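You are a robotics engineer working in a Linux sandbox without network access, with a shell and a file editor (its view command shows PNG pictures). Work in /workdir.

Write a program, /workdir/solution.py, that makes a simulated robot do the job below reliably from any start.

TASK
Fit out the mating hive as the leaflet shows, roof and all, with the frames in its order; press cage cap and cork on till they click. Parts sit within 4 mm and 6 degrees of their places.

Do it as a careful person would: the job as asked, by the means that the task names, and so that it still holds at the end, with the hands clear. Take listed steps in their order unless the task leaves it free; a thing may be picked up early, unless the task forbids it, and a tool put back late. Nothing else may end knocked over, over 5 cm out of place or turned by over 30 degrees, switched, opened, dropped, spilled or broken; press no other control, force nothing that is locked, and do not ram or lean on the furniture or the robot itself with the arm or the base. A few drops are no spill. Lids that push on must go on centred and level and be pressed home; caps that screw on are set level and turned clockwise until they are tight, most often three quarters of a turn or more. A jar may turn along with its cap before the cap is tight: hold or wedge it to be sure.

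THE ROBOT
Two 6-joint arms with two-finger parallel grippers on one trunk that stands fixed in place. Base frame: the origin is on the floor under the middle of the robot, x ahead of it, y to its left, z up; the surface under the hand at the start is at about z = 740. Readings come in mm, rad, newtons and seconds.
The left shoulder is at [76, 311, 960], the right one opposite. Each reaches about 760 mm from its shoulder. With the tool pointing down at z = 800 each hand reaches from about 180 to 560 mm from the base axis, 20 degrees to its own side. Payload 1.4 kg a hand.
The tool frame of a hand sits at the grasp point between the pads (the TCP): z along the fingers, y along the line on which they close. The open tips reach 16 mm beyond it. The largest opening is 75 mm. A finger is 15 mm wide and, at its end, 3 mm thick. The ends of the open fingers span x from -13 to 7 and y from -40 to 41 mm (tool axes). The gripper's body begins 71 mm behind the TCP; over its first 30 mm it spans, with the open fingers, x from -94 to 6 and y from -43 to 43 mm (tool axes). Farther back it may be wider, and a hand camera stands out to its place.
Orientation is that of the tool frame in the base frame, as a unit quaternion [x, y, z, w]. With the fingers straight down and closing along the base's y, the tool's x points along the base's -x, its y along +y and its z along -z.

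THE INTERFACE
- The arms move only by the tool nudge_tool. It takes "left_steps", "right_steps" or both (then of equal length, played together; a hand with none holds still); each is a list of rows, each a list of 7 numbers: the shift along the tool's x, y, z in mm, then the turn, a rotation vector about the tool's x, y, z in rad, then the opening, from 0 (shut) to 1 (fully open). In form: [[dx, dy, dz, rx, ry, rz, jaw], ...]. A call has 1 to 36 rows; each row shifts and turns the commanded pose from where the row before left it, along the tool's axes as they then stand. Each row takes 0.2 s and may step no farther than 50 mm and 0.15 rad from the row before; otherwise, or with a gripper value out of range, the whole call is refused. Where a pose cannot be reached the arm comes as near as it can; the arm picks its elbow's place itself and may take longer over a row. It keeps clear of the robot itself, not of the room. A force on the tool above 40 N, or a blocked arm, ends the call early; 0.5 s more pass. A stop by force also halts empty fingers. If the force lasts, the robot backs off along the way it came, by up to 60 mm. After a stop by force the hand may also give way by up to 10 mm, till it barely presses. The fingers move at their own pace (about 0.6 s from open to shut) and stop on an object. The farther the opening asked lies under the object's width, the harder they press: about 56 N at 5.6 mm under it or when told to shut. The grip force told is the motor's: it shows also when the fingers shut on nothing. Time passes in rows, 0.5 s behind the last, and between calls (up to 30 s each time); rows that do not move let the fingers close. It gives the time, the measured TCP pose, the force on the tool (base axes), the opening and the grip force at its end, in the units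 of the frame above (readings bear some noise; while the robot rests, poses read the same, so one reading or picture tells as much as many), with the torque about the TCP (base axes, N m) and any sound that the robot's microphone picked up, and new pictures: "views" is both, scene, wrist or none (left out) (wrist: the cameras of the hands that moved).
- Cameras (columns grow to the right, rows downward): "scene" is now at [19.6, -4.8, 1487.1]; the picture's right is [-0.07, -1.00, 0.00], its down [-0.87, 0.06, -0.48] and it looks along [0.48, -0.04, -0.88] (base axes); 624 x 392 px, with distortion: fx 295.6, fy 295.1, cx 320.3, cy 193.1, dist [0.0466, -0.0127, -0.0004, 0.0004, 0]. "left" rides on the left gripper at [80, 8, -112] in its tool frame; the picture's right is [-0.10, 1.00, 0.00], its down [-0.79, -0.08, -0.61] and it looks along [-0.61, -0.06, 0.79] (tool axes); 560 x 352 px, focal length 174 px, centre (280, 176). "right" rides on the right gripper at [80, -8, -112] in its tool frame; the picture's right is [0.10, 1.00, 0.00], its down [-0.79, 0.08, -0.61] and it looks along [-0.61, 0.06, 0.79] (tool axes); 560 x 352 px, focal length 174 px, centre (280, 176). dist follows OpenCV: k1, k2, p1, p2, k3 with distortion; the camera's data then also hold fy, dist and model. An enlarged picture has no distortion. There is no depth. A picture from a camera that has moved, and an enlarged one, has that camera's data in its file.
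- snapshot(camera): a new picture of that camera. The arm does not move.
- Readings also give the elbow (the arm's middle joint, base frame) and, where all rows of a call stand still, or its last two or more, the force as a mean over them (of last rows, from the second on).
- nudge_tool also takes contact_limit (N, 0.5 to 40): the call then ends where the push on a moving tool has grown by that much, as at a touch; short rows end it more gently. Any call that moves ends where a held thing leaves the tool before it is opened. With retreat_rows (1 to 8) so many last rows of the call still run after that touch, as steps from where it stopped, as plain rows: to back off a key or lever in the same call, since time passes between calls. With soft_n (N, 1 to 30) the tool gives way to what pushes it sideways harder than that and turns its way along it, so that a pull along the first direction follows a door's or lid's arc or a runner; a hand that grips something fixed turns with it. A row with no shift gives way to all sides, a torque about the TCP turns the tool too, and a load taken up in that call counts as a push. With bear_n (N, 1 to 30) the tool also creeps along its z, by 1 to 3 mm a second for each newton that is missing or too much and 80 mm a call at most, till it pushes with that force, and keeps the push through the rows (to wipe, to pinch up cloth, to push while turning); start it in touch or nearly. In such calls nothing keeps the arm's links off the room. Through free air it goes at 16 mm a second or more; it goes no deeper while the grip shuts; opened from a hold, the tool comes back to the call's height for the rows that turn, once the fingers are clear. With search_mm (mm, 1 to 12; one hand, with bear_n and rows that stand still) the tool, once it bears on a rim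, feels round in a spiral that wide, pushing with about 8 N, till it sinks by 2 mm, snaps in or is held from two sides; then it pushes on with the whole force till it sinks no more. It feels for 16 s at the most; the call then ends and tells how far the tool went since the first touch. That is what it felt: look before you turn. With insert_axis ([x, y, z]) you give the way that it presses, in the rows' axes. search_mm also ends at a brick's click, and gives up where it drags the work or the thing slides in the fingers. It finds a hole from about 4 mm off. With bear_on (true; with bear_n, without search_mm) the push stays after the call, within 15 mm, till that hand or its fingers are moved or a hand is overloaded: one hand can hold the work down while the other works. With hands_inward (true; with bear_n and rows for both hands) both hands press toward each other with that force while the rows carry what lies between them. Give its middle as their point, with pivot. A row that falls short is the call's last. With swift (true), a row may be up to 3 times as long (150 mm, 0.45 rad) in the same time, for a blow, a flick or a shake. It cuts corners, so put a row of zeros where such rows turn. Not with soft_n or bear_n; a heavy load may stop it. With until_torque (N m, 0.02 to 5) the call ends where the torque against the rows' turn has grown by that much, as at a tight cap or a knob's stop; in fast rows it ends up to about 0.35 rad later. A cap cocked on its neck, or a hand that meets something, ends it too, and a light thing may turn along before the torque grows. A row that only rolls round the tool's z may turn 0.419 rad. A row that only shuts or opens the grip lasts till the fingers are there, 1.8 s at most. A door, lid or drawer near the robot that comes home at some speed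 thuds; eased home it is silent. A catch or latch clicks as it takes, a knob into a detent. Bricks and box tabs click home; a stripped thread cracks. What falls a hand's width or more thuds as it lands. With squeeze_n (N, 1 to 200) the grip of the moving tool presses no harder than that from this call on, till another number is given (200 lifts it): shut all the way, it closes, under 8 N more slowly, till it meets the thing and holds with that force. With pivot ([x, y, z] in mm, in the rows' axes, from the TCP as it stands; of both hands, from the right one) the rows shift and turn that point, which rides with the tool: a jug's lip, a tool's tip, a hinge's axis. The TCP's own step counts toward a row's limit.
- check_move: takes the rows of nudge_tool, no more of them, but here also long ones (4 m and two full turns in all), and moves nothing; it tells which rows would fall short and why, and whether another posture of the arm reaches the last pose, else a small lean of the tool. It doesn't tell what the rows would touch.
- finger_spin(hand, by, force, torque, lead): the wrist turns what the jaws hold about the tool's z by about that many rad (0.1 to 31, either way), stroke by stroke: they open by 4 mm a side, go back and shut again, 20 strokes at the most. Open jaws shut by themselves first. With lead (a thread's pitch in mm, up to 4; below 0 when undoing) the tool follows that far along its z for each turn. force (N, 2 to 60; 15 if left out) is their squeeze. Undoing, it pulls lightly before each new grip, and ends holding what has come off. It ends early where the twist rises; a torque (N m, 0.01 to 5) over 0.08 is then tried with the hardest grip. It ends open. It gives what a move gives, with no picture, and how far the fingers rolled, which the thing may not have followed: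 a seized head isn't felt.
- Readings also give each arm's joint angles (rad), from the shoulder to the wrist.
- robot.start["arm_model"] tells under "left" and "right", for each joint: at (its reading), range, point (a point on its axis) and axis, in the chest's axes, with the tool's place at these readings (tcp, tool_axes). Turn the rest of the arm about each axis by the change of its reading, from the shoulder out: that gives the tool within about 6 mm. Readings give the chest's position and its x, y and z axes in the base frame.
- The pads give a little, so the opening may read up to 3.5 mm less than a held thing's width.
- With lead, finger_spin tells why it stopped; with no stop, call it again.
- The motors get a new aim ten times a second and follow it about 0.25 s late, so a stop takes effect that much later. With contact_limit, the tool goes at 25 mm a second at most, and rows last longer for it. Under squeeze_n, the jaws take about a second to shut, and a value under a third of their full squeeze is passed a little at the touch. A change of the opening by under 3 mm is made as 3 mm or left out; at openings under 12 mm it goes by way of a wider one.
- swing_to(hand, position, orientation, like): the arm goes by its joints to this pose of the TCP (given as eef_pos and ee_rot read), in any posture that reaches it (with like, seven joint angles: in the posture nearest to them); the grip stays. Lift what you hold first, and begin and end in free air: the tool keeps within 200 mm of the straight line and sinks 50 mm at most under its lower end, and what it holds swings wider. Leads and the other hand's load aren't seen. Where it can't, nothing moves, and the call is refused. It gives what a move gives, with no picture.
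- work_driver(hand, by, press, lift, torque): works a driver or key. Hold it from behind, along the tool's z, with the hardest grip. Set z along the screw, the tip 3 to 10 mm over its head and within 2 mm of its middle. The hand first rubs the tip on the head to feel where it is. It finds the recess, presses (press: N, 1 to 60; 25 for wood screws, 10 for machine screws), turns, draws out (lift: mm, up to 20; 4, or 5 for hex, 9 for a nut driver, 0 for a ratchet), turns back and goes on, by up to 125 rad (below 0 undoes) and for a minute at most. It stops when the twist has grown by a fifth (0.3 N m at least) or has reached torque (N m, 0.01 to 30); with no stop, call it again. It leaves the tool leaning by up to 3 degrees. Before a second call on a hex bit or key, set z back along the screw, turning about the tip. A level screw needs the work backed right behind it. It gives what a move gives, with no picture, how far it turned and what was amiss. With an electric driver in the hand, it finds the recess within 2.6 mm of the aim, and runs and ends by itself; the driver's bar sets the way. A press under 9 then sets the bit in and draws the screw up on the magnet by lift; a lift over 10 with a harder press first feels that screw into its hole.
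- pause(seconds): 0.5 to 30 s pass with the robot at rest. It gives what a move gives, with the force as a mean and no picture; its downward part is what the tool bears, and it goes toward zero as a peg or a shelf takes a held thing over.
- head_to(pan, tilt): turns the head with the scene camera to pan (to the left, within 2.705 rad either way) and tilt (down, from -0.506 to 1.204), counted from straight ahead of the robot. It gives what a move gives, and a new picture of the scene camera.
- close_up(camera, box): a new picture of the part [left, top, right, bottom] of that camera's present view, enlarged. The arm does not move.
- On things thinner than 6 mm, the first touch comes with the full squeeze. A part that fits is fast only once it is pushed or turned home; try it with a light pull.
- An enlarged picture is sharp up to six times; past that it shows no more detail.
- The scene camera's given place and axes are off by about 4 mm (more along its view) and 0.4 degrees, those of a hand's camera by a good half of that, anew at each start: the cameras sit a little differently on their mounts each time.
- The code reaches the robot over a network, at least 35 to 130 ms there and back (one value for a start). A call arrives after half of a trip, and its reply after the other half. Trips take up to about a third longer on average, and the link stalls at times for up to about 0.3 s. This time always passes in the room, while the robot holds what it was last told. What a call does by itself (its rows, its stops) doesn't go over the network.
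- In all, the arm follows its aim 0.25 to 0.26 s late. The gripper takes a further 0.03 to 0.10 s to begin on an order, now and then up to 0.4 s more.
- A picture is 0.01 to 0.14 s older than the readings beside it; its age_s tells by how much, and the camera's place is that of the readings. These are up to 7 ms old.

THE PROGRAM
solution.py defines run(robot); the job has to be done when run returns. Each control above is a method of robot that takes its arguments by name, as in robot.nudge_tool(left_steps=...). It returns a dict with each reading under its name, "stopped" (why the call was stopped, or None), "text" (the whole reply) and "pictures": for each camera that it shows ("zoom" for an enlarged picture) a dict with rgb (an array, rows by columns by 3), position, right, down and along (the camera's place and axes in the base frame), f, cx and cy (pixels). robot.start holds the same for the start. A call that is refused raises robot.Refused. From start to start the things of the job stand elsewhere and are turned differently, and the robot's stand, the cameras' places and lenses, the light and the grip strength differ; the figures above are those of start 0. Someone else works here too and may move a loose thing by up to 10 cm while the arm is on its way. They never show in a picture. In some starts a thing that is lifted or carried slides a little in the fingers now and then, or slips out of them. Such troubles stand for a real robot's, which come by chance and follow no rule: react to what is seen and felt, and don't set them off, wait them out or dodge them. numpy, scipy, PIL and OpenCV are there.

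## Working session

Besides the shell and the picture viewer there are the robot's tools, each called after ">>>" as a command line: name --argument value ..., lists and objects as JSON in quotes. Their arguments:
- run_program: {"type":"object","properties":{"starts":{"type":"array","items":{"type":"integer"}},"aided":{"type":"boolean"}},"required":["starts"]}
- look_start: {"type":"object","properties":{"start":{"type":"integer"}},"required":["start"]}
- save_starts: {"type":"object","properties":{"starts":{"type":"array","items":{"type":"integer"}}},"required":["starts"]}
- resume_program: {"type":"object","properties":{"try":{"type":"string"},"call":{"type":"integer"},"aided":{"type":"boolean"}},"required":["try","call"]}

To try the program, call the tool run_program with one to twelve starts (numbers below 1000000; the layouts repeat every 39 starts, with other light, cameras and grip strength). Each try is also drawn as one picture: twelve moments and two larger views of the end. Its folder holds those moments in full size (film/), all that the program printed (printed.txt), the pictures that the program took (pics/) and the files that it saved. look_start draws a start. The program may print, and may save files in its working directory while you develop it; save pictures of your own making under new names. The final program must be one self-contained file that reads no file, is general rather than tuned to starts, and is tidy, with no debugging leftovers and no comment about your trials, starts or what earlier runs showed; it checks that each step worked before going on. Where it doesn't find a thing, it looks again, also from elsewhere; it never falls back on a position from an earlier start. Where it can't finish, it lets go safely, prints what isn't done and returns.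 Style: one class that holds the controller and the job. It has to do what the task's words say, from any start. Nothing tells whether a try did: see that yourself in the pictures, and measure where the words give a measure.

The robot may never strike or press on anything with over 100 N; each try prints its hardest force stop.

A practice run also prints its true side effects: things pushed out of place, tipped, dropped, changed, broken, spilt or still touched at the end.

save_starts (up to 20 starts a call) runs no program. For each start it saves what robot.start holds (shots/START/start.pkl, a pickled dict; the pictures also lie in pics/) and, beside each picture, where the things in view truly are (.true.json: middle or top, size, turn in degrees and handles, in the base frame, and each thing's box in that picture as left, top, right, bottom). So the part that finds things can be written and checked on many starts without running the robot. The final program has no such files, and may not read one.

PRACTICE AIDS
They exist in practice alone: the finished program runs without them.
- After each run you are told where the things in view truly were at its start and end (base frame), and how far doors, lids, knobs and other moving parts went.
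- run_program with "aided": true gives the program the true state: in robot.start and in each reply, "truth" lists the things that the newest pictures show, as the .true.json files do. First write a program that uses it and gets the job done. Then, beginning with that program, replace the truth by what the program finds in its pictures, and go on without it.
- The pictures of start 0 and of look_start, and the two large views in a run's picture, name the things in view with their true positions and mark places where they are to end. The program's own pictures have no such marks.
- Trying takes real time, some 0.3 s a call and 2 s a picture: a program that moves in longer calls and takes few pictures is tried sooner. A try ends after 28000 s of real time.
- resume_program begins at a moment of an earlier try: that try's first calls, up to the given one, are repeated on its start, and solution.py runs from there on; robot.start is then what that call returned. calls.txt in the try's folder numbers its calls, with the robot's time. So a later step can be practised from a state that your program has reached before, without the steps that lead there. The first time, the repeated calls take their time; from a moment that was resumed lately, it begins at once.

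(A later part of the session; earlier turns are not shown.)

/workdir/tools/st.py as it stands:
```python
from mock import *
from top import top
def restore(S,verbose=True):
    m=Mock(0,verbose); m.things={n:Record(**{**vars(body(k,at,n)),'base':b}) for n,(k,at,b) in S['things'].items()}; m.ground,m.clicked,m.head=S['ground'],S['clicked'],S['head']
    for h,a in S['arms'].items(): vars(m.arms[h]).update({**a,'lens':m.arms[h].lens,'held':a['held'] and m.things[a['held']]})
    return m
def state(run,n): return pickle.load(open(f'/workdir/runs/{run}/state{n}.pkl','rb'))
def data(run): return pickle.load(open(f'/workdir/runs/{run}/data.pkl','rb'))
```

```bash
cd /workdir; cat src/40_fit.py; cat tools/ed.py; cat dev/hooks.py
```

```text
# ---------------------------------------------------------------- fitting shapes to pictures

TONES = np.array([[0.33, 0.45, 0.22], [1.0, -1.0, 0.0], [0.25, 0.35, -0.6]])  # from the logs of red, green, blue
WELL_BORNE = 0.42
SWELLING = 0.3
TABLE_TONE = np.array([4.55, 0.32, 0.34])
PAINT_TONES, PAINT_SPREADS = np.split(np.array(list(COLOURS.values())), 2, axis=1)


def tones(colours):
    return np.log(colours.clip(0) + 8) @ TONES.T


def tone_of(paint, normal):
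    return PAINT_TONES[paint] + (1 - normal[..., 2:].clip(0)) * SIDE_SHADE


def camera_pose(picture):
    return frame_of(picture["position"], np.array(picture["down"]), np.array(picture["along"]))


def view_of(picture, at, blind=()):
    """A picture from a camera pose; blind lists the balls that hide parts of it."""
    blind = np.reshape(blind, (-1, 4))
    return Record(at=at, f=picture["f"], centre=np.array([picture["cx"], picture["cy"]]) - 0.5,
                  size=np.array(picture["rgb"].shape[1::-1]), table=TABLE_TONE,
                  blind=blind[np.linalg.norm(blind[:, :3] - at[:3, 3], axis=1) > 65],
                  image=cv2.GaussianBlur(picture["rgb"].astype(np.float32), (0, 0), 0.7))


def balance(view, usual):
    """The table's tone in a view: the commonest one near the usual one."""
    spots = np.array(list(product(np.arange(260, 860, 12), np.arange(-560, 560, 12), [TABLE])))
    seen = tones(sample(view.image, project(view, spots[in_sight(view, spots)])[0]))
    tone = usual
    for _ in range(8):
        weights = np.exp(-0.5 * (((seen - tone) / [0.25, 0.035, 0.035]) ** 2).sum(1))
        tone = (weights @ seen + 40 * usual) / (weights.sum() + 40)
    return tone


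def project(view, points):
    """Pixels and depths of points."""
    local = carry(inverse(view.at), points)
    return view.centre + view.f * local[..., :2] / local[..., 2:].clip(1), local[..., 2]


def rays_of(view, pixels):
    return unit(np.c_[(pixels - view.centre) / view.f, np.ones(len(pixels))]) @ view.at[:3, :3].T


def sample(image, pixels):
    flat = pixels.reshape(-1, 2).astype(np.float32)
    rows = np.pad(flat, ((0, 1024 - len(flat) % 1024), (0, 0))).reshape(-1, 1024, 2)
    values = cv2.remap(image, rows, None, cv2.INTER_LINEAR, borderMode=cv2.BORDER_REPLICATE)
    return values.reshape(-1, *image.shape[2:])[:len(flat)].reshape(pixels.shape[:-1] + image.shape[2:])


def cast(eye, rays, bodies):
    """What unit rays from an eye meet first: distance, number of the body (-1 for none), paint and normal."""
    count = len(rays)
    far, who, paint, normal = np.full(count, 1e5), np.full(count, -1), np.zeros(count, int), np.tile(Z, (count, 1))
    for number, thing in enumerate(bodies):
        origin, local = carry(inverse(thing.at), eye), rays @ thing.at[:3, :3]
        offsets = thing.shape.middles - origin
        beyond = (offsets ** 2).sum(1) - (thing.shape.halves ** 2).sum(1)
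        close = (offsets @ local.T > np.sqrt(beyond.clip(0))[:, None]) | (beyond < 0)[:, None]
        for index in np.flatnonzero(close.any(1)):
            part, which = thing.shape.pieces[index], np.flatnonzero(close[index])
            slope = local[which] @ part.planes[:, :3].T + 1e-12
            cuts = -(part.planes[:, :3] @ origin + part.planes[:, 3]) / slope
            entries = np.where(slope < 0, cuts, -1e9)
            entry = entries.max(1)
            hit = (entry > 1) & (entry < np.minimum(np.where(slope < 0, 1e9, cuts).min(1), far[which]))
            which = which[hit]
            far[which], who[which], paint[which] = entry[hit], number, part.paint
            normal[which] = part.planes[entries[hit].argmax(1), :3] @ thing.at[:3, :3].T
    return far, who, paint, normal


def in_sight(view, points, border=4):
    """Whether points lie in the picture and behind none of its blind balls."""
    pixels, depth = project(view, points)
    offsets, middles = points - view.at[:3, 3], view.blind[:, :3] - view.at[:3, 3]
    along = unit(offsets) @ middles.T
    hidden = (((middles ** 2).sum(1) - along ** 2 < view.blind[:, 3] ** 2) & (along > 0)
              & (along < np.linalg.norm(offsets, axis=-1, keepdims=True) + view.blind[:, 3]))
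    return (depth > 25) & ((pixels > border) & (pixels < view.size - border)).all(-1) & ~hidden.any(-1)


def in_the_dark(points, bodies):
    """Whether points lie deep in the feeder, where nothing can be made out."""
    return np.any([(np.abs(carry(inverse(thing.at), points) - 30 * Z) < (20, 55, 32)).all(-1)
                   for thing in bodies if thing.kind == "feeder"], axis=0)


def outline(view, bodies, wanted, points_each=220):
    """Points on those edges of the wanted bodies that should show, with what lies to both sides of each."""
    eye, points, tangents, owners = view.at[:3, 3], [], [], []
    for number, thing in enumerate(bodies):
        if not among(thing, wanted):
            continue
        edges = thing.shape.edges
        facing = np.einsum("ek,efk->ef", carry(inverse(thing.at), eye) - edges[:, 0], edges[:, 2:]) > 0
        sharp = (edges[:, 2] * edges[:, 3]).sum(1) < 0.7
        ends = carry(thing.at, edges[(facing.sum(1) == 1) | (facing.all(1) & sharp), :2])
        lengths = np.linalg.norm(np.diff(project(view, ends)[0], axis=1)[:, 0], axis=1).clip(0, 900)
        step = np.clip(lengths.sum() / points_each / 2, 2.5, 14)
        marks, bounds = np.arange(step / 2, lengths.sum(), step), np.cumsum(lengths)
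        edge = np.searchsorted(bounds, marks)
        tangent = ends[edge, 1] - ends[edge, 0]
        points.append(ends[edge, 1] - tangent * ((bounds[edge] - marks) / lengths[edge])[:, None])
        tangents.append(tangent)
        owners.append(np.full(len(edge), number))
    keep = in_sight(view, np.concatenate(points)) & ~in_the_dark(np.concatenate(points), bodies)
    points, tangents, owners = (np.concatenate(rows)[keep] for rows in (points, tangents, owners))
    across = unit(np.cross(points - eye, tangents))
    rays = unit(np.r_[points - 0.06 * across, points + 0.06 * across] - eye)
    far, who, paint, normal = (v.reshape(2, len(points), *v.shape[1:]) for v in cast(eye, rays, bodies))
    keep = ((np.abs(far.min(0) - np.linalg.norm(points - eye, axis=1)) < 1) & (who == owners).any(0)
            & (((normal[0] * normal[1]).sum(1) < 0.85) | (paint[0] != paint[1]) | (np.abs(far[0] - far[1]) > 2)))
    points, across = points[keep], across[keep]
    pixels, depth = project(view, points)
    flat = across @ view.at[:3, :2]
    push = across * (view.f / depth / np.linalg.norm(flat, axis=1))[:, None]
    return Record(points=points, tangents=unit(tangents[keep]), owner=owners[keep], pixels=pixels, across=unit(flat),
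                  scale=view.f / depth, slopes=np.c_[push, np.cross(points, push)], paint=paint[:, keep],
                  normal=normal[:, keep], outward=np.diff(1.0 * (who != owners), axis=0)[0, keep])


def edge_weight(marks, before, after, strength):
    """How much a step in tone looks like the edge that the outline expects there."""
    wanted, spreads = tone_of(marks.paint, marks.normal)[:, :, None], PAINT_SPREADS[marks.paint][:, :, None]
    step, seen = wanted[1] - wanted[0], (after - before) * [1, 3, 3]
    misfit = np.log1p((((np.array([before, after]) - wanted) / (spreads + 0.15 * np.abs(step))) ** 2).mean(-1)).sum(0)
    step = step * [1, 3, 3]
    alike = (seen * step).sum(-1) / (np.linalg.norm(seen, axis=-1) + 0.03) / (np.linalg.norm(step, axis=-1) + 0.15)
    return 1 / (1 + np.exp(4.1 - 8 * strength / (strength + 0.1) + 0.8 * misfit - 1.3 * alike))


def crossings(view, marks, reach):
    """For each outline point the likeliest edges across it within reach: offsets (px) and weights."""
    offsets = np.arange(-reach - 4, reach + 5)
    line = marks.pixels[:, None] + offsets[:, None] * marks.across[:, None]
    aside = marks.across[:, None, ::-1] * [-1.5, 1.5]
    colour = sum(sample(view.image, line + k * aside) for k in (-1, 0, 1)) / 3
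    rise = (colour[:, 2:] - colour[:, :-2]) / (cv2.blur(colour, (5, 1))[:, 1:-1] + 8)
    strength = np.linalg.norm(rise @ TONES.T * [1, 1.5, 1.5], axis=2)
    left, middle, right = strength[:, 2:-4], strength[:, 3:-3], strength[:, 4:-2]
    tone = tones(colour) - view.table
    weight = edge_weight(marks, tone[:, 2:-6], tone[:, 6:-2], middle) * ((middle >= left) & (middle > right))
    best = np.argsort(-weight, axis=1)[:, :3 + reach // 10]
    places = offsets[4:-4] + (0.5 * (left - right) / np.minimum(left - 2 * middle + right, -1e-6)).clip(-1, 1)
    return np.take_along_axis(places, best, 1), np.take_along_axis(weight, best, 1)


def agree(slopes, places, weights, blur, worth, start, guesses):
    """Refines guesses for the unknowns till the outline lies on edges; gives the best and its covariance."""
    def pull(values, width):
        return weights * np.exp(-0.5 * ((places - (values @ slopes.T)[..., None]) / width[:, None]) ** 2)

    def merit(values, width):
        return np.log(0.1 + pull(values, width).sum(-1)) @ worth - 0.5 * ((start + values) ** 2).sum(-1)

    spread = np.sqrt(np.mean(((guesses - guesses[0]) @ slopes.T) ** 2))
    wide = np.clip(spread / 4, 2, 7)
    values = guesses[np.argsort(-merit(guesses, np.hypot(blur, wide)))[:12]]
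    values[-1] = guesses[0]
    for extra in wide * np.array([1, 0.85, 0.7, 0.55, 0.4, 0.3, 0.2, 0.1, 0, 0, 0]):
        width = np.hypot(blur, extra)
        pulls = pull(values, width)
        share = worth / width ** 2 / (0.1 + pulls.sum(-1))
        stiffness = (slopes.T * (share * pulls.sum(-1))[:, None]) @ slopes + np.eye(len(start))
        values = np.linalg.solve(stiffness, (share * (pulls * places).sum(-1) @ slopes - start)[..., None])[..., 0]
    best = merit(values, blur).argmax()
    return values[best], np.linalg.inv(stiffness[best]), pull(values[best], 1.5 * blur).max(-1)


def fit(views, bodies, wanted, play, stages=(0, 1, 2)):
    """Moves bodies and cameras till the wanted bodies' outlines lie on the edges in the views.

    play lists what may move together, and by which twists (one standard deviation each); later stages search
    more narrowly. Each body may also look a little fatter or thinner than its shape. Gives the amounts of the
    twists, their covariance, and for each wanted body's name how well it is borne out (0 to 1) and by how many points.
    """
    numbers = [number for number, thing in enumerate(bodies) if among(thing, wanted)]
    count = sum(twists.shape[1] for _, twists in play) + len(numbers)
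    movers, column = {}, 0
    for members, twists in play:
        for member in members:
            moves = movers.setdefault(id(member), (member, member.at, np.zeros((6, count))))[2]
            moves[:, column:column + twists.shape[1]] = twists
        column += twists.shape[1]

    def moves_of(member):
        return movers[id(member)][2] if id(member) in movers else np.zeros((6, count))

    body_moves = np.array([moves_of(thing) for thing in bodies])
    amounts, covariance, dice = np.zeros(count), np.eye(count), np.random.default_rng(0)
    owners = support = np.zeros(0)
    for stage in stages if wanted else ():
        rows = []
        for view in views:
            marks = outline(view, bodies, wanted, 220 if stage else 110)
            if len(marks.points):
                slopes = np.einsum("nt,ntk->nk", marks.slopes, body_moves[marks.owner] - moves_of(view))
                slopes[:, column:] = (SWELLING * marks.outward * marks.scale)[:, None] * np.equal.outer(marks.owner, numbers)
                spread = np.percentile(np.linalg.norm(slopes, axis=1), 90)
                rows.append((view, marks, slopes, np.clip(2.2 * spread / 4 ** stage, 6, 70)))
        if not rows:
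            break
        reach = int(max(row[3] for row in rows))
        places, weights = (np.concatenate(column) for column in zip(*[crossings(v, m, reach) for v, m, _, _ in rows]))
        slopes, owners = np.concatenate([row[2] for row in rows]), np.concatenate([row[1].owner for row in rows])
        places -= slopes[:, column:] @ amounts[column:, None]
        blur = np.hypot(0.7, 0.4 * np.concatenate([row[1].scale for row in rows]))
        guesses = dice.normal(size=((700, 60, 12)[stage], count)) / 4 ** stage
        guesses[0] = 0
        step, covariance, support = agree(slopes.astype(np.float32), places.astype(np.float32), weights, blur,
                                          np.full(len(blur), 0.25), amounts, guesses.astype(np.float32))
        amounts = amounts + step
        for member, start, moves in movers.values():
            member.at = motion(moves @ amounts) @ start
    borne = {bodies[n].name: (support[owners == n].sum() / max((owners == n).sum(), 1), int((owners == n).sum())) for n in numbers}
    return Record(amounts=amounts, covariance=covariance, borne=borne)


def support(result, *things):
    """How well a fit bears some things out, or all of them."""
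    shares, counts = np.reshape([result.borne[thing.name] for thing in things] or list(result.borne.values()), (-1, 2)).T
    return shares @ counts / (counts.sum() + 8)


def around(at, reach):
    return at[:3, 3] + reach * np.r_[np.eye(3), -np.eye(3)]


def box_around(view, points, least, most):
    """The part of a view to enlarge, within limits, so that it shows some points."""
    pixels = project(view, points)[0].clip(0, view.size)
    half = view.size / 2 * np.clip((1.15 * np.ptp(pixels, axis=0) / view.size).max(), 1 / most, 1 / least)
    middle = ((pixels.min(0) + pixels.max(0)) / 2).clip(half, view.size - half)
    return np.r_[middle - half, middle + half].round().astype(int).tolist()


def stitch(pictures):
    """One picture from enlarged parts of the same view."""
    f = np.mean([p["f"] for p in pictures])
    low = np.min([-f / p["f"] * np.array([p["cx"], p["cy"]]) for p in pictures], axis=0)
    high = np.max([f / p["f"] * (np.array(p["rgb"].shape[1::-1]) - [p["cx"], p["cy"]]) for p in pictures], axis=0)
    size = tuple(int(v) for v in high - low)
    total, weights = np.zeros((*size[::-1], 3), np.float32), np.full((*size[::-1], 1), 1e-9, np.float32)
    for p in pictures:
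        k = f / p["f"]
        warp = np.array([[k, 0, k * (0.5 - p["cx"]) - low[0] - 0.5], [0, k, k * (0.5 - p["cy"]) - low[1] - 0.5]])
        weight = cv2.warpAffine(np.ones(p["rgb"].shape[:2], np.float32), warp, size, borderValue=1e-6)[..., None]
        total += weight * cv2.warpAffine(p["rgb"], warp, size, flags=cv2.INTER_CUBIC, borderMode=cv2.BORDER_REPLICATE)
        weights += weight
    return {**pictures[0], "rgb": total / weights, "f": f, "cx": -low[0], "cy": -low[1]}


def sub(p,a,b,n=1):
    p='/workdir/src/'+p if '/' not in p else p; s=open(p).read(); assert s.count(a)>=1,(p,a[:60]); open(p,'w').write(s.replace(a,b) if n==0 else s.replace(a,b,n))
def cut(p,a,b,new):
    p='/workdir/src/'+p if '/' not in p else p; s=open(p).read(); i=s.index(a); j=s.index(b,i) if b else len(s); open(p,'w').write(s[:i]+new+s[j:])
import pickle, time, traceback, json
np.set_printoptions(precision=1,suppress=True,linewidth=200)
KIND={'hive box':'box','mouse guard':'guard','frame feeder':'feeder','feeder float':'float','queen cage':'cage','cage cap':'cap','feed cork':'cork','hive roof':'roof','frame rack':'rack'}
def dd(A,B): return np.r_[B[:3,3]-A[:3,3],turn_of(B@inverse(A))/DEG]
def V(v,p=1): return '['+' '.join(('%.*f'%(p,x)).replace('-0.0','0').replace('.0','') if p else '%d'%round(x) for x in v)+']'
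class Dev(HiveFitter):
    def __init__(s,robot):
        s.f=open('log.txt','w'); s.log=[]; s.t=0; s.n=0; s.truth=[]; s.t0=time.time(); s.looks=[]; s.np=0; s.alltruth={}
        super().__init__(robot)
    def say(s,*a): print('%d|%.0f'%(s.n,s.t),*a,file=s.f,flush=True)
    def state(s):
        return dict(things={n:(t.kind,t.at,t.base) for n,t in s.things.items()},ground=s.ground,lost=dict(s.lost),clicked=set(s.clicked),head=s.head and Record(**{**vars(s.head),'image':None}),
            arms={h:{**vars(a),'held':a.held and a.held.name,'lens':None,'origin':a.origin} for h,a in s.arms.items()},n=s.n,t=s.t)
    def restore(s,S):
        s.things={n:Record(**{**vars(body(k,at,n)),'base':b}) for n,(k,at,b) in S['things'].items()}; s.ground,s.clicked,s.head,s.n,s.lost=S['ground'],S['clicked'],S['head'],S['n'],S.get('lost',{})
        for h,a in S['arms'].items(): vars(s.arms[h]).update({**a,'lens':s.arms[h].lens,'held':a['held'] and s.things[a['held']]})
    def order(s,control,**k):
        s.n+=1
        try: r=super().order(control,**k)
        except RuntimeError: s.n-=1; raise
        s.t=r.get('time_s',s.t); s.reply=r
        extra=[l for l in r.get('text','').split('\n') if l and not l.startswith(('time_s','left_','right_','chest','head pan','left joints','right joints','stops so far'))]
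        if r.get('stopped') or (extra and control not in('snapshot','close_up','head_to')): s.say('   !',control,r.get('stopped'),extra)
        if r.get('truth') is not None and r.get('pictures'):
            s.truth=[t for t in s.truth or [] if k.get('camera')=='scene' and all(t['name']!=u['name'] for u in r['truth'])]*(s.log[-1][1] in('snapshot','close_up') if s.log else 0)+r['truth']
            for t in s.truth: s.alltruth[t['name']+(str(np.round(np.array(t['centre'])/15)) if t['name']=='brood frame' else '')]=t
        s.log.append((s.n,control,{h:(a.aim,a.q,a.opening,a.held and a.held.name,a.sag,a.slack,r.get(h+'_contact_force'),r.get(h+'_ft_torque')) for h,a in s.arms.items()},s.t))
        return r
    def force(s,arm): return V(s.reply.get(arm.hand+'_contact_force',[0]),0)
    def true_rel(s,thing,truth=None):
        "estimate minus truth of a thing's middle, relative to the box where it is seen"
        def T(th):
            c=[t for t in truth or s.truth or [] if KIND.get(t['name'],t['name'])==th.kind]
            return min(c,key=lambda t:np.linalg.norm(t['centre']-middle_of(th))) if c else None
        t=T(thing)
        if not t: return ''
        e=middle_of(thing)-t['centre']; b=s.things.get('box'); tb=b and T(b); out='err'+V(e); tilt=np.arccos(thing.at[2,2].clip(-1,1))/DEG
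        if t['tilt'] or tilt>2: out+=' tilt %s/%.0f'%(t['tilt'],tilt)
        if tb and thing is not b:
            eb=middle_of(b)-tb['centre']; loc=(np.array(t['centre'])-tb['centre'])@spin(Z,tb['yaw']*DEG)[:3,:3]+b.shape.middle-thing.shape.middle
            if np.linalg.norm(loc[:2])<150: out='rel'+V((e-eb)@b.at[:3,:3])+out[out.index(']')+1:]+' TRUE%s y%.0f'%(V(loc),wrap((t['yaw']-tb['yaw'])*DEG)/DEG)
        return out
    def interpret(s,views,carrier=None,unsure=None,loose=False,guesses=(),depth=2.5):
        pre=s.state(); r=super().interpret(views,carrier,unsure,loose,guesses,depth)
        s.looks.append(dict(n=s.n,hand=carrier and carrier.hand,pre=pre,post=s.state(),unsure=unsure and unsure.name,loose=loose,guesses=guesses,views=[Record(**{**vars(v),'image':None}) for v in r.views],truth=s.truth))
        if not carrier: s.say('  head %.2f %s %.2f %s'%(support(r),unsure.name[:5],support(r,unsure),s.true_rel(unsure)))
        return r
    def look(s,arm,focus=None,with_head=False,**k):
        e0=tool_of(arm); g0=arm.grip if arm.held else None; s.truth=[]
        r=super().look(arm,focus,with_head,**k); ch=[t for t in [arm.held,k.get('unsure')] if t]
        s.say('  look',arm.hand[0],V(dd(e0,tool_of(arm))[:3]),'' if g0 is None else 'grip'+V(dd(pose(),inverse(arm.grip)@g0),0),'%.2f'%support(r),'st%.2f'%s.stereo(arm,tool_of(arm)) if with_head and arm.held else '',' ; '.join('%s %.2f %s'%(t.name[:5],support(r,t),s.true_rel(t)) for t in ch))
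        return r
    def settle(s,arm,goal,point,weights,within,tries=5):
        m0=correction(arm,goal,point,weights).miss; n=s.n; super().settle(arm,goal,point,weights,within,tries)
        if s.n>n: s.say('  settle %.1f>%.1f/%d'%(m0,correction(arm,goal,point,weights).miss,s.n-n))
    def pinch(s,thing,move):
        s.say('PINCH',thing.name,move.hand,'cost %.1f'%move.cost,'open',V(move.openings,0),'tool',V(move.tool[:3,3],0),'z',V((thing.at@move.tool)[:3,2]*10,0),'at',V(middle_of(thing),0))
        try: return super().pinch(thing,move)
        finally: s.say('  opening',s.arms[move.hand].opening)
    def feed(s,arm,at,point,lag=5.5):
        ok=super().feed(arm,at,point,lag); s.say('  feed','%.1f'%ok,V(dd(at,arm.held.at)),s.force(arm)); return ok
    def press(s,arm,force,till):
        a=tool_of(arm); super().press(arm,force,till); s.say('  press',V(dd(a,tool_of(arm))),s.force(arm),s.heard)
    def click_home(s,arm,part): s.say('  click_home',clicked(s.heard)); super().click_home(arm,part)
    def show(s,arm,near,base): s.say('  show'); super().show(arm,near,base)
    def edge_away(s,arm): r=super().edge_away(arm); s.say('  ! edge_away',r); return r
    def drag(s,thing,route): s.say('DRAG',thing.name,V(dd(route[0],route[-1]),0)); super().drag(thing,route)
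    def shove(s,thing,st): s.say('SHOVE',thing.name,st.hand,'rake'*int(st.raking),V(middle_of(body(thing.kind,st.poses[-1]))-middle_of(thing),0),V(dd(thing.at,st.poses[-1])[5:],0)); a=thing.at; m=middle_of(thing); super().shove(thing,st); s.say('  shoved',V(middle_of(thing)-m,0),V(dd(a,thing.at)[5:],0))
    def move_to_stop(s,thing,m): s.say('STOP',thing.name,V(m.join[0,:3,3],0)); super().move_to_stop(thing,m)
    def refind(s,thing,views,reach): a=thing.at; c=super().refind(thing,views,reach); s.say('  refind',thing.name,'%.2f'%c,V(dd(a,thing.at),0),s.true_rel(thing)); return c
    def inspect(s,part,arm=None):
        ok=super().inspect(part,arm); sh,tu=off_seat(part.kind,s.things[part.name].at,s.things[part.base].at@part.seat); s.say('RESULT',part.name,ok,V(sh),V(tu/DEG)); return ok
    def seek(s,names,views,least,*a):
        had=set(s.things); d=super().seek(names,views,least,*a); T=list(s.alltruth.values())
        new=[t for n,t in s.things.items() if n not in had]
        if new or d: s.say('  seek',' ; '.join('%s%s %.2f %s'%('?'*any(t is o for o in d),t.name[:9],credit(t.proof),s.true_rel(t,T)) for t in new+d))
        return d
    def survey(s):
        s.say('SURVEY'); first=not s.head; ok=super().survey()
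        if first: s.leaf()
        return ok
    def leaf(s):
        if 'leaflet' in s.things:
            p=s.order('close_up',camera='scene',box=box_around(s.head,corners_of(s.things['leaflet']),2,6))['pictures']['zoom']; cv2.imwrite('leaf.png',p['rgb'][...,::-1])
    def persist(s,action):
        def logged():
            pickle.dump(s.state(),open('state%d.pkl'%s.n,'wb'))
            try: return action()
            except RuntimeError as e: s.say('TROUBLE',e); raise
        return super().persist(logged)
    def close(s):
        pickle.dump(dict(log=s.log,looks=s.looks),open('data.pkl','wb')); pickle.dump(s.alltruth,open('alltruth.pkl','wb')); s.say('real %.0f cpu %.0f'%(time.time()-s.t0,time.process_time()))
def main(robot,job):
    d=Dev(robot)
    try: job(d)
    except Exception: d.say(traceback.format_exc()); print('CRASH',traceback.format_exc()[-300:])
    finally: d.close()
```

```bash
cd /workdir; cat src/60_plan.py
```

```text
# ---------------------------------------------------------------- clearances

ROBOT = body("robot", pose())


def gaps(balls, bodies, far=40.0):
    """Distance from each ball to the nearest body, up to a limit."""
    flat = np.array(balls.reshape(-1, 4).T, np.float32, order="C")
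    points, radii, least = flat[:3], flat[3], np.full(flat.shape[1], far, np.float32)
    for thing in bodies:
        form, corners = thing.shape, np.float32(corners_of(thing))[..., None]
        near = np.flatnonzero(np.maximum(corners.min(0) - points, points - corners.max(0)).max(0) < least + radii)
        if len(near):
            local = np.float32(thing.at[:3, :3].T @ (points[:, near] - thing.at[:3, 3:]))
            offsets = np.abs(local[:, None] - np.float32(form.middles.T[..., None]))
            offsets[0, form.round] = np.hypot(offsets[0, form.round], offsets[1, form.round])
            offsets[1, form.round] = 0
            outside = offsets - np.float32(form.halves.T[..., None])
            distance = np.sqrt((np.maximum(outside, 0) ** 2).sum(0)) + np.minimum(outside.max(0), 0)
            least[near] = np.minimum(least[near], distance.min(0) - radii[near])
    return least.reshape(balls.shape[:-1])


def over_table(balls):
    return (balls[..., 2] - balls[..., 3] - TABLE).min(-1)


def off_table(points, ground):
    """How far points reach beyond the lines that bound the table's top."""
    return (points[..., :2] @ ground[:, :2].T + ground[:, 2]).max((-1, -2))


def off_robot(balls):
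    """How far the balls stay from where the robot's guard against itself begins."""
    return gaps(np.concatenate([balls[..., :3], balls[..., 3:].clip(20)], -1), [ROBOT]).min(-1)


@cache
def filling(kind):
    """Balls that fill a thing's outline."""
    form = SHAPES[kind]
    counts = np.ceil(2 * form.half / np.clip(form.half.max() / 3.5, 12, 30)).astype(int)
    cell = form.half / counts
    middles = np.array(list(product(*[np.linspace(-h, h, n) for h, n in zip(form.half - cell, counts)]))) + form.middle
    balls = np.c_[middles, np.full(len(middles), 0.8 * np.linalg.norm(cell))]
    return balls[gaps(balls, [body(kind, pose())]) < 0]


# ---------------------------------------------------------------- grasps

def all_round(middle, width, cost):
    return [(middle, np.array([np.cos(a), np.sin(a), 0]), width, cost) for a in np.arange(6) * np.pi / 6]


# Where the fingers may pinch a thing: the middle, the line of closing, the width, and how poor a hold it is.
FRAME_PINCHES = [((0, 0, 87), X, 19, 0), ((0, 22, 87), X, 19, 1.5), ((0, 67, 89), Z, 10, 5), ((0, 54, 50), X, 19, 6)]
PINCHES = {
    "box": ([((x, 0, 120), X, 14.4, 0) for x in (-111.8, 111.8)]
            + [((x, y, 110), Y, 14.5, 1) for x in (-80, -10, 75) for y in (-72.7, 72.7)]),
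    "rack": [((x, 68.5, 89), Y, 11, abs(x) / 60) for x in (-117, -80, -40, 0, 40, 80, 117)],
    "guard": ([((0, -17, 47), X, 12, 0), ((0, -21, 52), X, 12, 0.5)]
              + [((side * x, -2, z), Y, 4, 0.5) for x, z in ((22, 46), (31, 38), (32, 48)) for side in (1, -1)]),
    "landing board": [((0, -30, 19), X, 14, 0), ((0, -30, 19), Y, 14, 0.3)],
    "foundation frame": FRAME_PINCHES, "brood frame": FRAME_PINCHES, "honey frame": FRAME_PINCHES,
    "feeder": [((0, 0, 84), X, 46, 0), ((21.25, 0, 82), X, 3.5, 0.5), ((21.25, -20, 82), X, 3.5, 1.5),
               ((21.25, 20, 82), X, 3.5, 1.5), ((0, 66, 89), Z, 10, 4)],
    "float": all_round((0, 0, 78), 11.4, 0) + all_round((0, 0, 40), 11.4, 1),
    "crown board": [((x, 0, 18), Y, 11, abs(x) / 20) for x in (-25, 0, 25)],
    "cage": ([((0, 0, 62), X, 18, 0), ((0, 13, 62), X, 18, 1), ((0, 0, 62), Y, 40, 0.5), ((0, 10, 40), X, 12, 1),
              ((0, 0, 30), Y, 34, 1)] + all_round((0, 0, 69), 11.4, 1)),
    "cap": [((0, 0, 8), X, 19, 0), ((0, 0, 6), Z, 12, 1)],
    "cork": [((0, 0, 18), X, 35.6, 0), ((0, 0, 12), Z, 24, 1)],
    "roof": [((0, 0, 57), Y, 17, 0), ((14, 0, 57), Y, 17, 2)]}
PAD = np.array([(x, 0, z, 0) for x in np.arange(-5, 6, 2) for z in np.arange(-5, 16, 2)], float)
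SPARE_OPENINGS = np.array([9, 15, 26])
BACKING = pose(np.outer([0, 14, 32, 55], -Z))
HANDS = list(SIDE)
CAMERA_SIGHT = np.array([-0.58, 0, 0.81])
LINE_OF_SIGHT = np.linspace((16, 0, -22, 1), (66, 0, -92, 1), 14)
CARE = {"cork": 3, "cage": 1.5, "cap": 1.5}  # how much more a good view counts where these are fitted
DETOUR = 6  # the cost of setting a thing down on its way


@cache
def grasps_of(kind):
    """Tool poses in a thing's own axes that pinch it well; those that its symmetry makes alike share a row."""
    options = []
    for middle, axis, width, cost in PINCHES[kind]:
        for angle, flip, shallow in product(np.arange(30) * 12 * DEG, (1, -1), (1, 6, 10, 13)):
            along = carry(spin(axis, angle), X if axis[2] else Z)
            options.append((frame_of(middle - shallow * along, flip * axis, along), width, cost))
    tools, widths, costs = (np.array(column) for column in zip(*options))
    itself = [body(kind, pose())]
    own = gaps(carry_balls(tools[:, None] @ BACKING, hand_balls("left", widths[:, None] + 8)), itself, 4.0).min((1, 2))
    pads = PAD + np.multiply.outer(widths[:, None] / 2 - 1.2, [0, 1, 0, 0])
    area = 4 * (gaps(carry_balls(tools, pads), itself, 1.0) < 0).sum(1)
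    keep = (own > 2) & (area >= 36)
    tools = likenesses(kind) @ tools[keep, None]
    return Record(tools=tools.reshape(-1, 4, 4), alike=tools.shape[1], care=CARE.get(kind, 0), widths=np.repeat(widths[keep], tools.shape[1]),
                  costs=np.repeat(costs[keep] + (4 - own[keep]) / 2 + 130 / area[keep], tools.shape[1]))


def shun(options, tool, cost=3):
    """Makes the grasps or strokes dearer that resemble one which has failed."""
    offsets = inverse(tool) @ options.tools
    near = np.exp(-(turn_of(offsets) ** 2).sum(1) / 0.3 ** 2 - (offsets[:, :3, 3] ** 2).sum(1) / 15 ** 2)
    options.costs = options.costs + cost * np.repeat(near.reshape(-1, options.alike).max(1), options.alike)


def strain(room):
    """The cost of coming close to a joint's limit."""
    return np.where(room > 0.05, 2 * ((0.3 - room).clip(0) / 0.2) ** 2 + ((0.12 - room).clip(0) / 0.03) ** 2, np.inf)


def crowding(margin):
    """The cost of coming close to another thing."""
    return np.where(margin > 1, ((8 - margin).clip(0) / 4) ** 2 + (3.5 - margin).clip(0) ** 2, np.inf)


def awkwardness(tools):
    """The cost of fingers that lean, and of a camera that looks at them from low down."""
    return 1 + tools[..., 2, 2] + 7 * (0.6 + tools[..., 2, :3] @ CAMERA_SIGHT).clip(0)


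def rough_costs(grasps, ways):
    """For each way (poses of a thing, from its rest outward), hand and grasp: a cost that heeds only reach and table."""
    costs, heights = np.full((len(ways), 2, len(grasps.tools)), np.inf), {}
    for row, way in zip(costs, ways):
        level = way[0, 2].round(3).tobytes()
        if level not in heights:
            heights[level] = over_table(carry_balls(way[0] @ grasps.tools, hand_balls("left", grasps.widths + 9)))
        above = np.flatnonzero(heights[level] > 0.5)
        for side, hand in enumerate(HANDS):
            some = above[solve(hand, way[0] @ grasps.tools[above])[1] > 0.05]
            tools = np.array([way[0] @ grasps.tools[some] @ BACKING[-1], *(way[[0, -1], None] @ grasps.tools[some])])
            row[side, some] = strain(solve(hand, tools)[1].min(0)) + grasps.costs[some] + awkwardness(tools[1])
    return costs


def exact_costs(tools, widths, way, hand, obstacles, doubt):
    """What nearness to other things adds to the cost of some grasps, and the best opening for each; the way may be off by doubt."""
    empty, laden = way[0] @ tools[:, None] @ BACKING, way @ tools[:, None]
    q, room = solve(hand, np.concatenate([empty, laden], 1))
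    links = arm_balls(hand, q)[..., 4:, :]

    def hands(poses, spare):
        return carry_balls(poses, hand_balls(hand, widths[:, None] + spare))

    def clearance(balls):
        return gaps(balls, obstacles, 13.0 + doubt).min((1, 2)) - doubt

    margins = np.array([np.minimum(clearance(hands(empty, spare)), spare / 2) for spare in SPARE_OPENINGS])
    margin = np.minimum(margins.max(0), np.minimum(clearance(hands(laden, 0)), clearance(links) - 4))
    balls = np.concatenate([hands(np.concatenate([empty, laden], 1), 9), links], 2)
    own = off_robot(balls).min(1)
    allowed = (own > 3) & (room.min(1) > 0.05) & (over_table(balls[:, :, 2 * len(FINGER):]).min(1) > 6)
    spare = SPARE_OPENINGS[(margins + 0.02 * SPARE_OPENINGS[:, None]).argmax(0)]
    unseen = gaps(carry_balls(laden[:, 0], LINE_OF_SIGHT), obstacles, 1.0).min(1) < 0
    return np.where(allowed, crowding(margin) + ((40 - own).clip(0) / 10) ** 2 + 4 * unseen, np.inf), widths + spare


def refine(costs, openings, merits, grasps, way, obstacles, doubt=0):
    """Makes the most promising rough costs (by hand and grasp) of a way exact; those then have an opening."""
    for side, hand in enumerate(HANDS):
        if not openings[side].any():
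            some = np.flatnonzero(np.isfinite(costs[side]))
            balls = carry_balls(way[0] @ grasps.tools[some], hand_balls(hand, grasps.widths[some] + 9))
            costs[side, some[(gaps(balls, obstacles, 2.0).min(1) < 1) | (off_robot(balls) < 3)]] = np.inf
    merits = np.where(openings > 0, np.inf, costs + merits)
    sides, best = np.unravel_index(np.argsort(merits, axis=None)[:min(30, np.isfinite(merits).sum())], merits.shape)
    for side in set(sides):
        some = best[sides == side]
        extra, openings[side, some] = exact_costs(grasps.tools[some], grasps.widths[some], way, HANDS[side], obstacles, doubt)
        costs[side, some] += extra


def best_hold(grasps, way, obstacles, priors=0.0):
    """The hand and grasp that suit a way best, given what each costs beforehand; None if none will do."""
    costs = rough_costs(grasps, [way])[0] + priors
    openings = np.zeros_like(costs)
    while np.isfinite(costs).any():
        side, index = np.unravel_index(costs.argmin(), costs.shape)
        if openings[side, index]:
            return Record(hand=HANDS[side], tool=grasps.tools[index], width=grasps.widths[index], leave=way, join=way,
                          openings=[openings[side, index]] * 2, cost=costs[side, index])
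        refine(costs, openings, 0, grasps, way, obstacles)
    return None


def choose_moves(grasps, start, goals, stops, obstacles, ground):
    """The best chain of moves that takes a thing from a way to one of the goals, if need be by some stops.

    Each move tells the hand, the grasp, the ways that it leaves and joins, and the opening at both.
    """
    def first_costs(some):
        risks = ((off_table(np.array([way[:1, :3, 3] for way in some]), ground) + 130).clip(0) / 50) ** 2
        return rough_costs(grasps, some).reshape(len(some), -1, grasps.alike) + risks[:, None, None]

    ways, count = [start, *goals], len(grasps.tools)
    ends, costs = np.arange(1, len(ways)), first_costs(ways)
    if len(goals) == 1:
        costs[1] += np.tile(grasps.care * awkwardness(goals[0][0] @ grasps.tools), 2).reshape(costs[1].shape)
    openings, moves, least = np.zeros_like(costs), None, np.inf

    def best_chain(length):
        layers = [np.array([0])] + [np.arange(ends[-1] + 1, len(ways))] * (length - 1) + [ends]
        least, reached, holding = costs.min(2), [np.zeros(1)], []
        for here, there in zip(layers, layers[1:]):
            holding.append((reached[-1][:, None] + least[here]).min(0))
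            reached.append((holding[-1] + least[there]).min(1))
        row, chain = ends[reached[-1].argmin()], []
        for layer, held, before in zip(layers[-2::-1], holding[::-1], reached[-2::-1]):
            hold = (held + least[row]).argmin()
            chain.insert(0, (layer[(before + least[layer, hold]).argmin()], row, hold))
            row = chain[0][0]
        return reached[-1].min(), chain

    def move(source, target, hold):
        options = [hold * grasps.alike + costs[row, hold].argmin() for row in (source, target)]
        first, second = (grasps.tools[option % count] for option in options)
        return Record(hand=HANDS[options[0] // count], tool=first, width=grasps.widths[options[0] % count],
                      leave=ways[source], join=ways[target] @ second @ inverse(first),
                      openings=[openings[row].ravel()[option] for row, option in zip((source, target), options)],
                      cost=costs[[source, target], hold].min(1).sum())

    for length in (1, 2, 3) if goals else ():
        if moves and least < costs[0].min() + costs[ends].min() + (DETOUR + 2.5) * (length - 1):
            break
        if length == 2:
            more = stops() if np.isfinite(costs[0]).any() and np.isfinite(costs[1:]).any() else []
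            if not more:
                break
            ways, costs = ways + more, np.r_[costs, first_costs(more)]
            openings = np.r_[openings, np.zeros_like(costs[-len(more):])]
        for _ in range(120):
            total, chain = best_chain(length)
            if total + DETOUR * (length - 1) >= least:
                break
            unsure = [(row, other) for *rows, hold in chain for row, other in (rows, rows[::-1])
                      if not openings[row, hold, costs[row, hold].argmin()]]
            if not unsure:
                moves, least = [move(*link) for link in chain], total + DETOUR * (length - 1)
            for row, other in unsure:
                merits = np.repeat(costs[other].min(1), grasps.alike).reshape(2, count)
                refine(costs[row].reshape(2, count), openings[row].reshape(2, count), merits, grasps, ways[row], obstacles,
                       4 * (row > ends[-1]))
    return moves


def price(moves):
    return sum(move.cost + DETOUR for move in moves) - DETOUR if moves else np.inf


def lifting_cost(thing, obstacles):
    hold = best_hold(grasps_of(thing.kind), lifting_way(thing.kind, thing.at, obstacles), obstacles)
    return hold.cost if hold else np.inf


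def roomiest(tool, hand, opening, obstacles):
    """A pose just beside a grasp, to which the open fingers have the most room on their way."""
    shifts = np.array(list(product(range(-6, 7, 2), range(-3, 4), [0])))
    balls = carry_balls((tool @ pose(shifts))[:, None] @ pose(np.outer(range(0, 33, 4), -Z)), hand_balls(hand, opening))
    margins = np.minimum(gaps(balls, obstacles, 7.0).min((1, 2)), over_table(balls).min(1) + 3)
    return tool @ pose(shifts[np.argmax(margins - 0.3 * np.linalg.norm(shifts, axis=1))])


def lifting_way(kind, at, obstacles):
    """Poses straight up from a thing's rest till it is clear of what stands around it."""
    heights = np.arange(30, 160, 14)
    clear = gaps(carry_balls(pose(np.outer(heights, Z)) @ at, filling(kind)), obstacles).min(1) > 5
    return pose(np.outer(np.linspace(0, heights[clear.argmax()], 4), Z)) @ at


def free_stops(kind, rest, obstacles, kept_clear, ground):
    """Ways to set a thing down in one of its rests where the table is free."""
    spots = np.array(list(product(np.arange(230, 700, 20), np.arange(-660, 661, 20), [0])))
    turned = spin(Z, np.arange(0, full_turn(kind, rest), 30 * DEG)) @ rest
    balls = carry_balls(pose(spots)[:, None] @ turned, filling(kind))
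    room = np.minimum(gaps(balls, obstacles, 60.0).min(-1), gaps(balls, kept_clear, 60.0).min(-1) + 12)
    reach = np.min([np.abs(np.linalg.norm((spots - shoulder(hand))[:, :2], axis=1) - 400) for hand in HANDS], axis=0)
    merit = np.where((off_table(balls, ground) < -20) & (room > 15), room - (reach[:, None] - 80).clip(0) / 4, -np.inf)
    stops = []
    while np.isfinite(merit).any() and len(stops) < 200:
        best = merit.max(1).argmax()
        stops += [pose(np.outer([0, 12, 30], Z) + spots[best]) @ at for at in turned[np.isfinite(merit[best])]]
        merit[np.linalg.norm(spots - spots[best], axis=1) < 70] = -np.inf
    return stops


# ---------------------------------------------------------------- paths through free air

def span(hand, first, second):
    """A measure (mm) of the way between two postures."""
    levers = np.array([480, 480, 400, 330, 300, 260])
    return np.linalg.norm((first - second) * levers, axis=-1)


def find_path(hand, start, end, clearance, dice):
    """Postures from start to end whose straight joins keep clear; clearance gives the margin of postures."""
    def clear(firsts, seconds):
        counts = (span(hand, firsts, seconds) / 18).astype(int) + 2
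        join = np.repeat(np.arange(len(counts)), counts)
        shares = np.concatenate([np.linspace(0, 1, count) for count in counts])[:, None]
        postures = firsts[join] + shares * (seconds - firsts)[join]
        needed = np.minimum(*(margin + wanted / 140 * span(hand, postures, q) - 1.5 for margin, q in zip(at_ends, (start, end))))
        return np.bincount(join, clearance(postures) < needed.clip(max=wanted)) == 0

    def grow(tree):
        """Adds branches, mostly upward ones, to a list of paths."""
        stems = [tree[k] for k in dice.integers(len(tree), size=100)]
        tips = np.array([stem[-1] for stem in stems])
        tools, wander = forward(hand, tips), dice.uniform(0, 1, (100, 1)) ** 2
        turned = pose(turn=0.45 * wander * dice.normal(size=(100, 3))) @ tools
        turned[:, :3, 3] = tools[:, :3, 3] + 80 * wander * dice.normal(size=(100, 3)) + np.outer(dice.uniform(0, 180, 100), Z)
        postures, room = solve(hand, turned)
        postures[room < 0.06] = tips[room < 0.06] + 0.15 * dice.normal(size=((room < 0.06).sum(), 6))
        good = (solve(hand, forward(hand, postures))[1] > 0.06) & clear(tips, postures)
        tree += [np.r_[stems[k], postures[[k]]] for k in np.flatnonzero(good)]

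    def length(path):
        return span(hand, path[:-1], path[1:]).sum() + 40 * len(path)

    def shortened(path):
        skip = np.flatnonzero(clear(np.tile(path[0], (len(path) - 1, 1)), path[1:])).max(initial=0) + 1
        return np.r_[path[:1], shortened(path[skip:])] if skip < len(path) - 1 else path[[0, -1]]

    at_ends, outs, ins = clearance(np.array([start, end])), [start[None]], [end[None]]
    for wanted in (28, 28, 28, 28, 14, 14, 14, 7, 7, 7, 7, 3, 3, 3):
        firsts, seconds = (np.array([path[-1] for path in tree]) for tree in (outs, ins))
        joins = span(hand, firsts[:, None], seconds)
        totals = np.add.outer(*([length(path) for path in tree] for tree in (outs, ins))) + joins
        some = np.r_[np.argsort(totals, axis=None)[:30], np.argsort(joins, axis=None)[:20], dice.permutation(joins.size)[:25]]
        for batch in np.array_split(sorted(set(some), key=totals.item), len(some) // 15 + 1):
            first, second = np.unravel_index(batch, totals.shape)
            for k in np.flatnonzero(clear(firsts[first], seconds[second]))[:1]:
                return shortened(np.r_[outs[first[k]], ins[second[k]][::-1]])
        grow(outs)
        grow(ins)
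    return None
```

```bash
cd /workdir/tools; export OMP_NUM_THREADS=1; cat chk.py; python3 chk.py ../runs/03[2345]* 2>&1 | cut -c1-260 | tail -40
```

```text
"chk.py run... : last true places of the parts against their seats (aided runs)"
from st import *
KIND={'hive box':'box','mouse guard':'guard','frame feeder':'feeder','feeder float':'float','queen cage':'cage','cage cap':'cap','feed cork':'cork','hive roof':'roof'}
for run in sys.argv[1:]:
    run=os.path.basename(run.rstrip('/')); T=list(pickle.load(open(f'/workdir/runs/{run}/alltruth.pkl','rb')).values())
    b=[t for t in T if t['name']=='hive box'][0]; B=pose(b['centre'],b['yaw']*DEG*Z)@pose(-SHAPES['box'].middle); at={'box':B}; out=[]
    for p in STEPS:
        at[p.name]=seat=at[p.base]@p.seat; want=carry(seat,SHAPES[p.kind].middle)
        t=min((t for t in T if KIND.get(t['name'],t['name'])==p.kind),key=lambda t:np.linalg.norm(t['centre']-want))
        d=(t['centre']-want)@B[:3,:3]; yaw=(t['yaw']-b['yaw']+90)%180-90 if p.kind not in('cap','cork') else 0
        out.append('%s%s%.1f%s'%('**'*int(np.linalg.norm(d)>3.4 or abs(yaw)>4 or t['tilt']>4),p.name[:3],np.linalg.norm(d),(str(d.round(1))+' y%d t%d'%(yaw,t['tilt']))*int(np.linalg.norm(d)>2.6 or abs(yaw)>3 or t['tilt']>3)))
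    print(run,' '.join(out))
032_start78 lan1.3 gua0.8 fou1.9 bro0.9 sec1.1 hon0.8 fee1.3 flo2.9[1.1 2.5 1. ] y0 t0 cro1.9 cag1.8 cor1.8 cap1.8 roo1.0
032_start81 lan1.1 gua1.0 fou2.3 bro1.0 sec0.9 hon1.7 fee1.1 flo1.4 cro1.8 cag2.5 cor1.8 cap2.6 roo0.6
032_start82 lan0.5 **gua565.6[-561.4   49.3  -48.5] y79 t60 **fou322.2[-187.2 -260.8  -26.5] y44 t0 **bro264.0[-163.9 -205.3  -26.5] y44 t0 **sec288.1[-200.4 -205.3  -26.5] y44 t0 **hon352.9[-263.7 -233.1  -26.5] y44 t0 **fee148.4[ 77.8 121.  -36.5] y41 t0 **f
032_start83 **lan17.4[ -1.2 -17.3  -0.9] y-5 t3 **gua552.0[-473.1 -280.2  -48.5] y-22 t60 **fou322.7[-176.4 -268.8  -26.5] y39 t0 **bro265.6[-148.5 -218.6  -26.5] y39 t0 **sec287.6[-185.  -218.6  -26.5] y39 t0 **hon350.5[-250.6 -243.7  -26.5] y39 t0 **fee226.8
032_start87 **lan15.1[  2.3 -14.9  -0.9] y4 t3 **gua413.4[-230.2 -341.7  -33.5] y58 t29 **fou426.0[  64.2 -420.3  -26.5] y86 t0 **bro343.3[  36.  -340.4  -26.5] y86 t0 **sec341.4[  -0.5 -340.4  -26.5] y86 t0 **hon383.2[ -37.5 -380.4  -26.5] y86 t0 **fee382.3[-
032_start91 lan0.9 gua0.7 fou2.2 bro1.0 sec1.0 hon1.7 fee2.2 **flo4.1[-3.2 -2.3  1. ] y-1 t0 cro2.7[ 1.  -2.5  0.5] y-1 t0 cag2.1 **cor3.7[ 1.5 -3.3  0.5] y0 t0 cap2.1 roo1.1
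032_start94 **lan368.9[-294.6  221.8   -5.9] y37 t0 **gua309.7[232.7 198.5 -48.5] y86 t60 **fou280.4[-238.3 -145.4  -26.5] y28 t0 **bro221.6[-159.6 -151.4  -26.5] y27 t0 **sec249.2[-196.1 -151.4  -26.5] y27 t0 **hon334.2[-308.1 -126.9  -26.5] y28 t0 **fee667.9
032_start99 lan0.9 gua0.8 fou1.8 bro1.3 sec1.7 hon1.6 fee2.4 flo2.2 cro0.7 cag1.7 cor0.6 cap1.8 roo2.6[-2.3  1.1  0.5] y0 t0
033_start23 **lan306.5[-47.2 302.8  -5.9] y-77 t0 **gua578.7[ 98.4 568.2 -48.5] y-18 t60 **fou367.9[-152.3  333.9  -26.5] y-84 t0 **bro311.6[-177.8  254.4  -26.5] y-84 t0 **sec333.7[-214.3  254.4  -26.5] y-84 t0 **hon388.6[-253.   293.7  -26.5] y-84 t0 **fee35
033_start26 **lan256.5[ -5.6 256.3  -5.9] y-26 t0 **gua304.8[-199.9  224.8  -48.5] y76 t60 **fou289.1[-262.7 -117.7  -26.5] y10 t0 **bro242.6[-218.  -103.1  -26.5] y10 t0 **sec275.9[-254.5 -103.1  -26.5] y10 t0 **hon347.4[-328.5 -109.9  -26.5] y10 t0 **fee300.
033_start33 **lan220.9[-195.8 -102.1   -5.9] y0 t0 **gua387.7[-266.9 -276.9  -48.5] y17 t60 **fou441.0[ 111.2 -425.9  -26.5] y-89 t0 **bro354.9[  75.5 -345.8  -26.5] y-89 t0 **sec349.0[  39.  -345.8  -26.5] y-89 t0 **hon386.3[   5.4 -385.4  -26.5] y-89 t0 **fe
033_start35 **lan362.0[-265.8  245.8   -5.9] y-50 t0 **gua485.1[-387.7  287.4  -48.5] y-49 t60 **fou291.3[-281.4  -70.3  -26.5] y8 t0 **bro245.3[-236.5  -59.3  -26.5] y8 t0 **sec280.6[-273.   -59.3  -26.5] y8 t0 **hon354.1[-347.1  -64.8  -26.5] y8 t0 **fee307.
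034_start118 **lan280.8[ 83.2 268.2  -5.9] y-1 t0 **gua295.8[-35.6 289.6 -48.5] y-15 t60 **fou259.0[-257.3   14.2  -26.5] y-2 t0 **bro213.7[-211.7   11.   -26.5] y-2 t0 **sec249.9[-248.2   11.   -26.5] y-2 t0 **hon324.0[-322.6   12.1  -26.5] y-2 t0 **fee278.2[
034_start121 lan1.1 gua1.0 fou1.2 bro1.8 sec0.7 hon2.4 fee1.1 flo1.2 cro0.6 cag1.4 cor0.9 cap1.4 roo1.7
034_start122 lan1.1 gua0.8 fou1.2 bro0.9 sec1.2 hon1.2 fee1.4 flo2.2 cro0.8 cag0.1 cor0.6 cap0.5 **roo589.9[ 134.5  560.3 -126.5] y61 t0
034_start123 lan0.9 gua0.7 fou1.2 bro1.2 sec0.6 hon0.7 fee1.5 flo2.5 cro1.7 cag1.0 cor0.8 cap1.2 roo1.0
034_start124 lan0.9 gua0.6 fou1.3 bro0.8 sec1.9 hon1.6 fee1.9 flo1.2 cro2.4 cag2.0 cor2.0 cap2.1 roo1.3
034_start126 **lan7.9[-0.1 -7.9  0.1] y0 t2 **gua424.5[417.2 -70.8 -33.5] y-20 t29 **fou440.7[437.8  42.6 -26.5] y8 t0 **bro326.6[324.   31.  -26.5] y8 t0 **sec290.4[287.5  31.  -26.5] y8 t0 **hon296.3[292.8  36.8 -26.5] y8 t0 **fee179.9[ 109.6 -138.   -36.5] 
034_start132 lan2.0 gua0.6 fou1.0 bro2.3 sec1.5 hon0.6 fee0.6 flo1.8 cro1.6 cag0.6 cor0.9 cap0.8 roo0.8
034_start133 lan0.3 gua0.8 fou1.1 bro1.0 sec2.1 hon1.3 fee1.6 flo2.5 cro1.3 **cag267.7[-142.2  210.2  -85. ] y-86 t0 **cor161.8[  91.   -18.7 -132.5] y0 t0 **cap312.9[  45.9  271.1 -149.5] y0 t0 **roo406.7[ 206.1  327.  -126.5] y34 t0
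035_start164 lan0.3 gua0.7 fou1.2 bro1.1 sec2.0 hon0.7 fee1.0 flo3.0[ 2.4 -1.4  1. ] y0 t0 cro1.4 cag0.7 cor2.3 cap0.9 roo1.2
035_start166 lan1.6 gua0.5 fou1.6 bro1.5 sec0.6 hon0.9 fee2.0 flo2.1 cro2.2 cag2.3 cor2.0 cap2.4 roo1.4
035_start167 lan1.0 gua0.8 fou0.5 bro0.5 sec0.5 hon1.3 fee1.3 flo2.8[-1.9 -1.8  1. ] y1 t0 cro1.6 cag0.6 cor2.8[-0.8 -2.7  0.5] y0 t0 cap0.8 roo1.0
035_start168 lan0.7 gua0.7 fou0.8 bro1.2 sec2.2 hon0.6 fee1.0 flo1.5 cro2.2 cag2.3 cor2.6[ 1.8 -1.9  0.5] y0 t0 cap2.0 roo1.2
035_start173 lan0.8 gua0.8 fou1.3 bro1.6 sec2.1 hon1.5 fee1.6 **flo3.8[-1.   3.6  1. ] y0 t0 cro1.7 cag0.5 cor1.2 cap0.7 roo1.3
035_start174 lan0.3 gua1.2 fou0.7 bro1.9 sec0.7 hon0.7 fee0.7 flo1.4 cro1.2 cag2.8[ 2.8 -0.5  0. ] y0 t0 cor1.3 cap2.9[ 2.8 -0.5  0.5] y0 t0 roo2.1
035_start175 lan0.4 gua1.3 fou0.8 bro1.5 sec1.4 hon0.9 fee1.6 flo1.7 cro0.7 cag0.2 cor1.5 cap0.6 roo0.7
035_start178 lan1.6 gua1.2 fou1.0 bro1.0 sec1.7 hon1.6 fee1.4 flo3.4[-3.2  0.5  1. ] y1 t0 cro2.1 cag1.9 cor2.4 cap2.0 roo1.9
```

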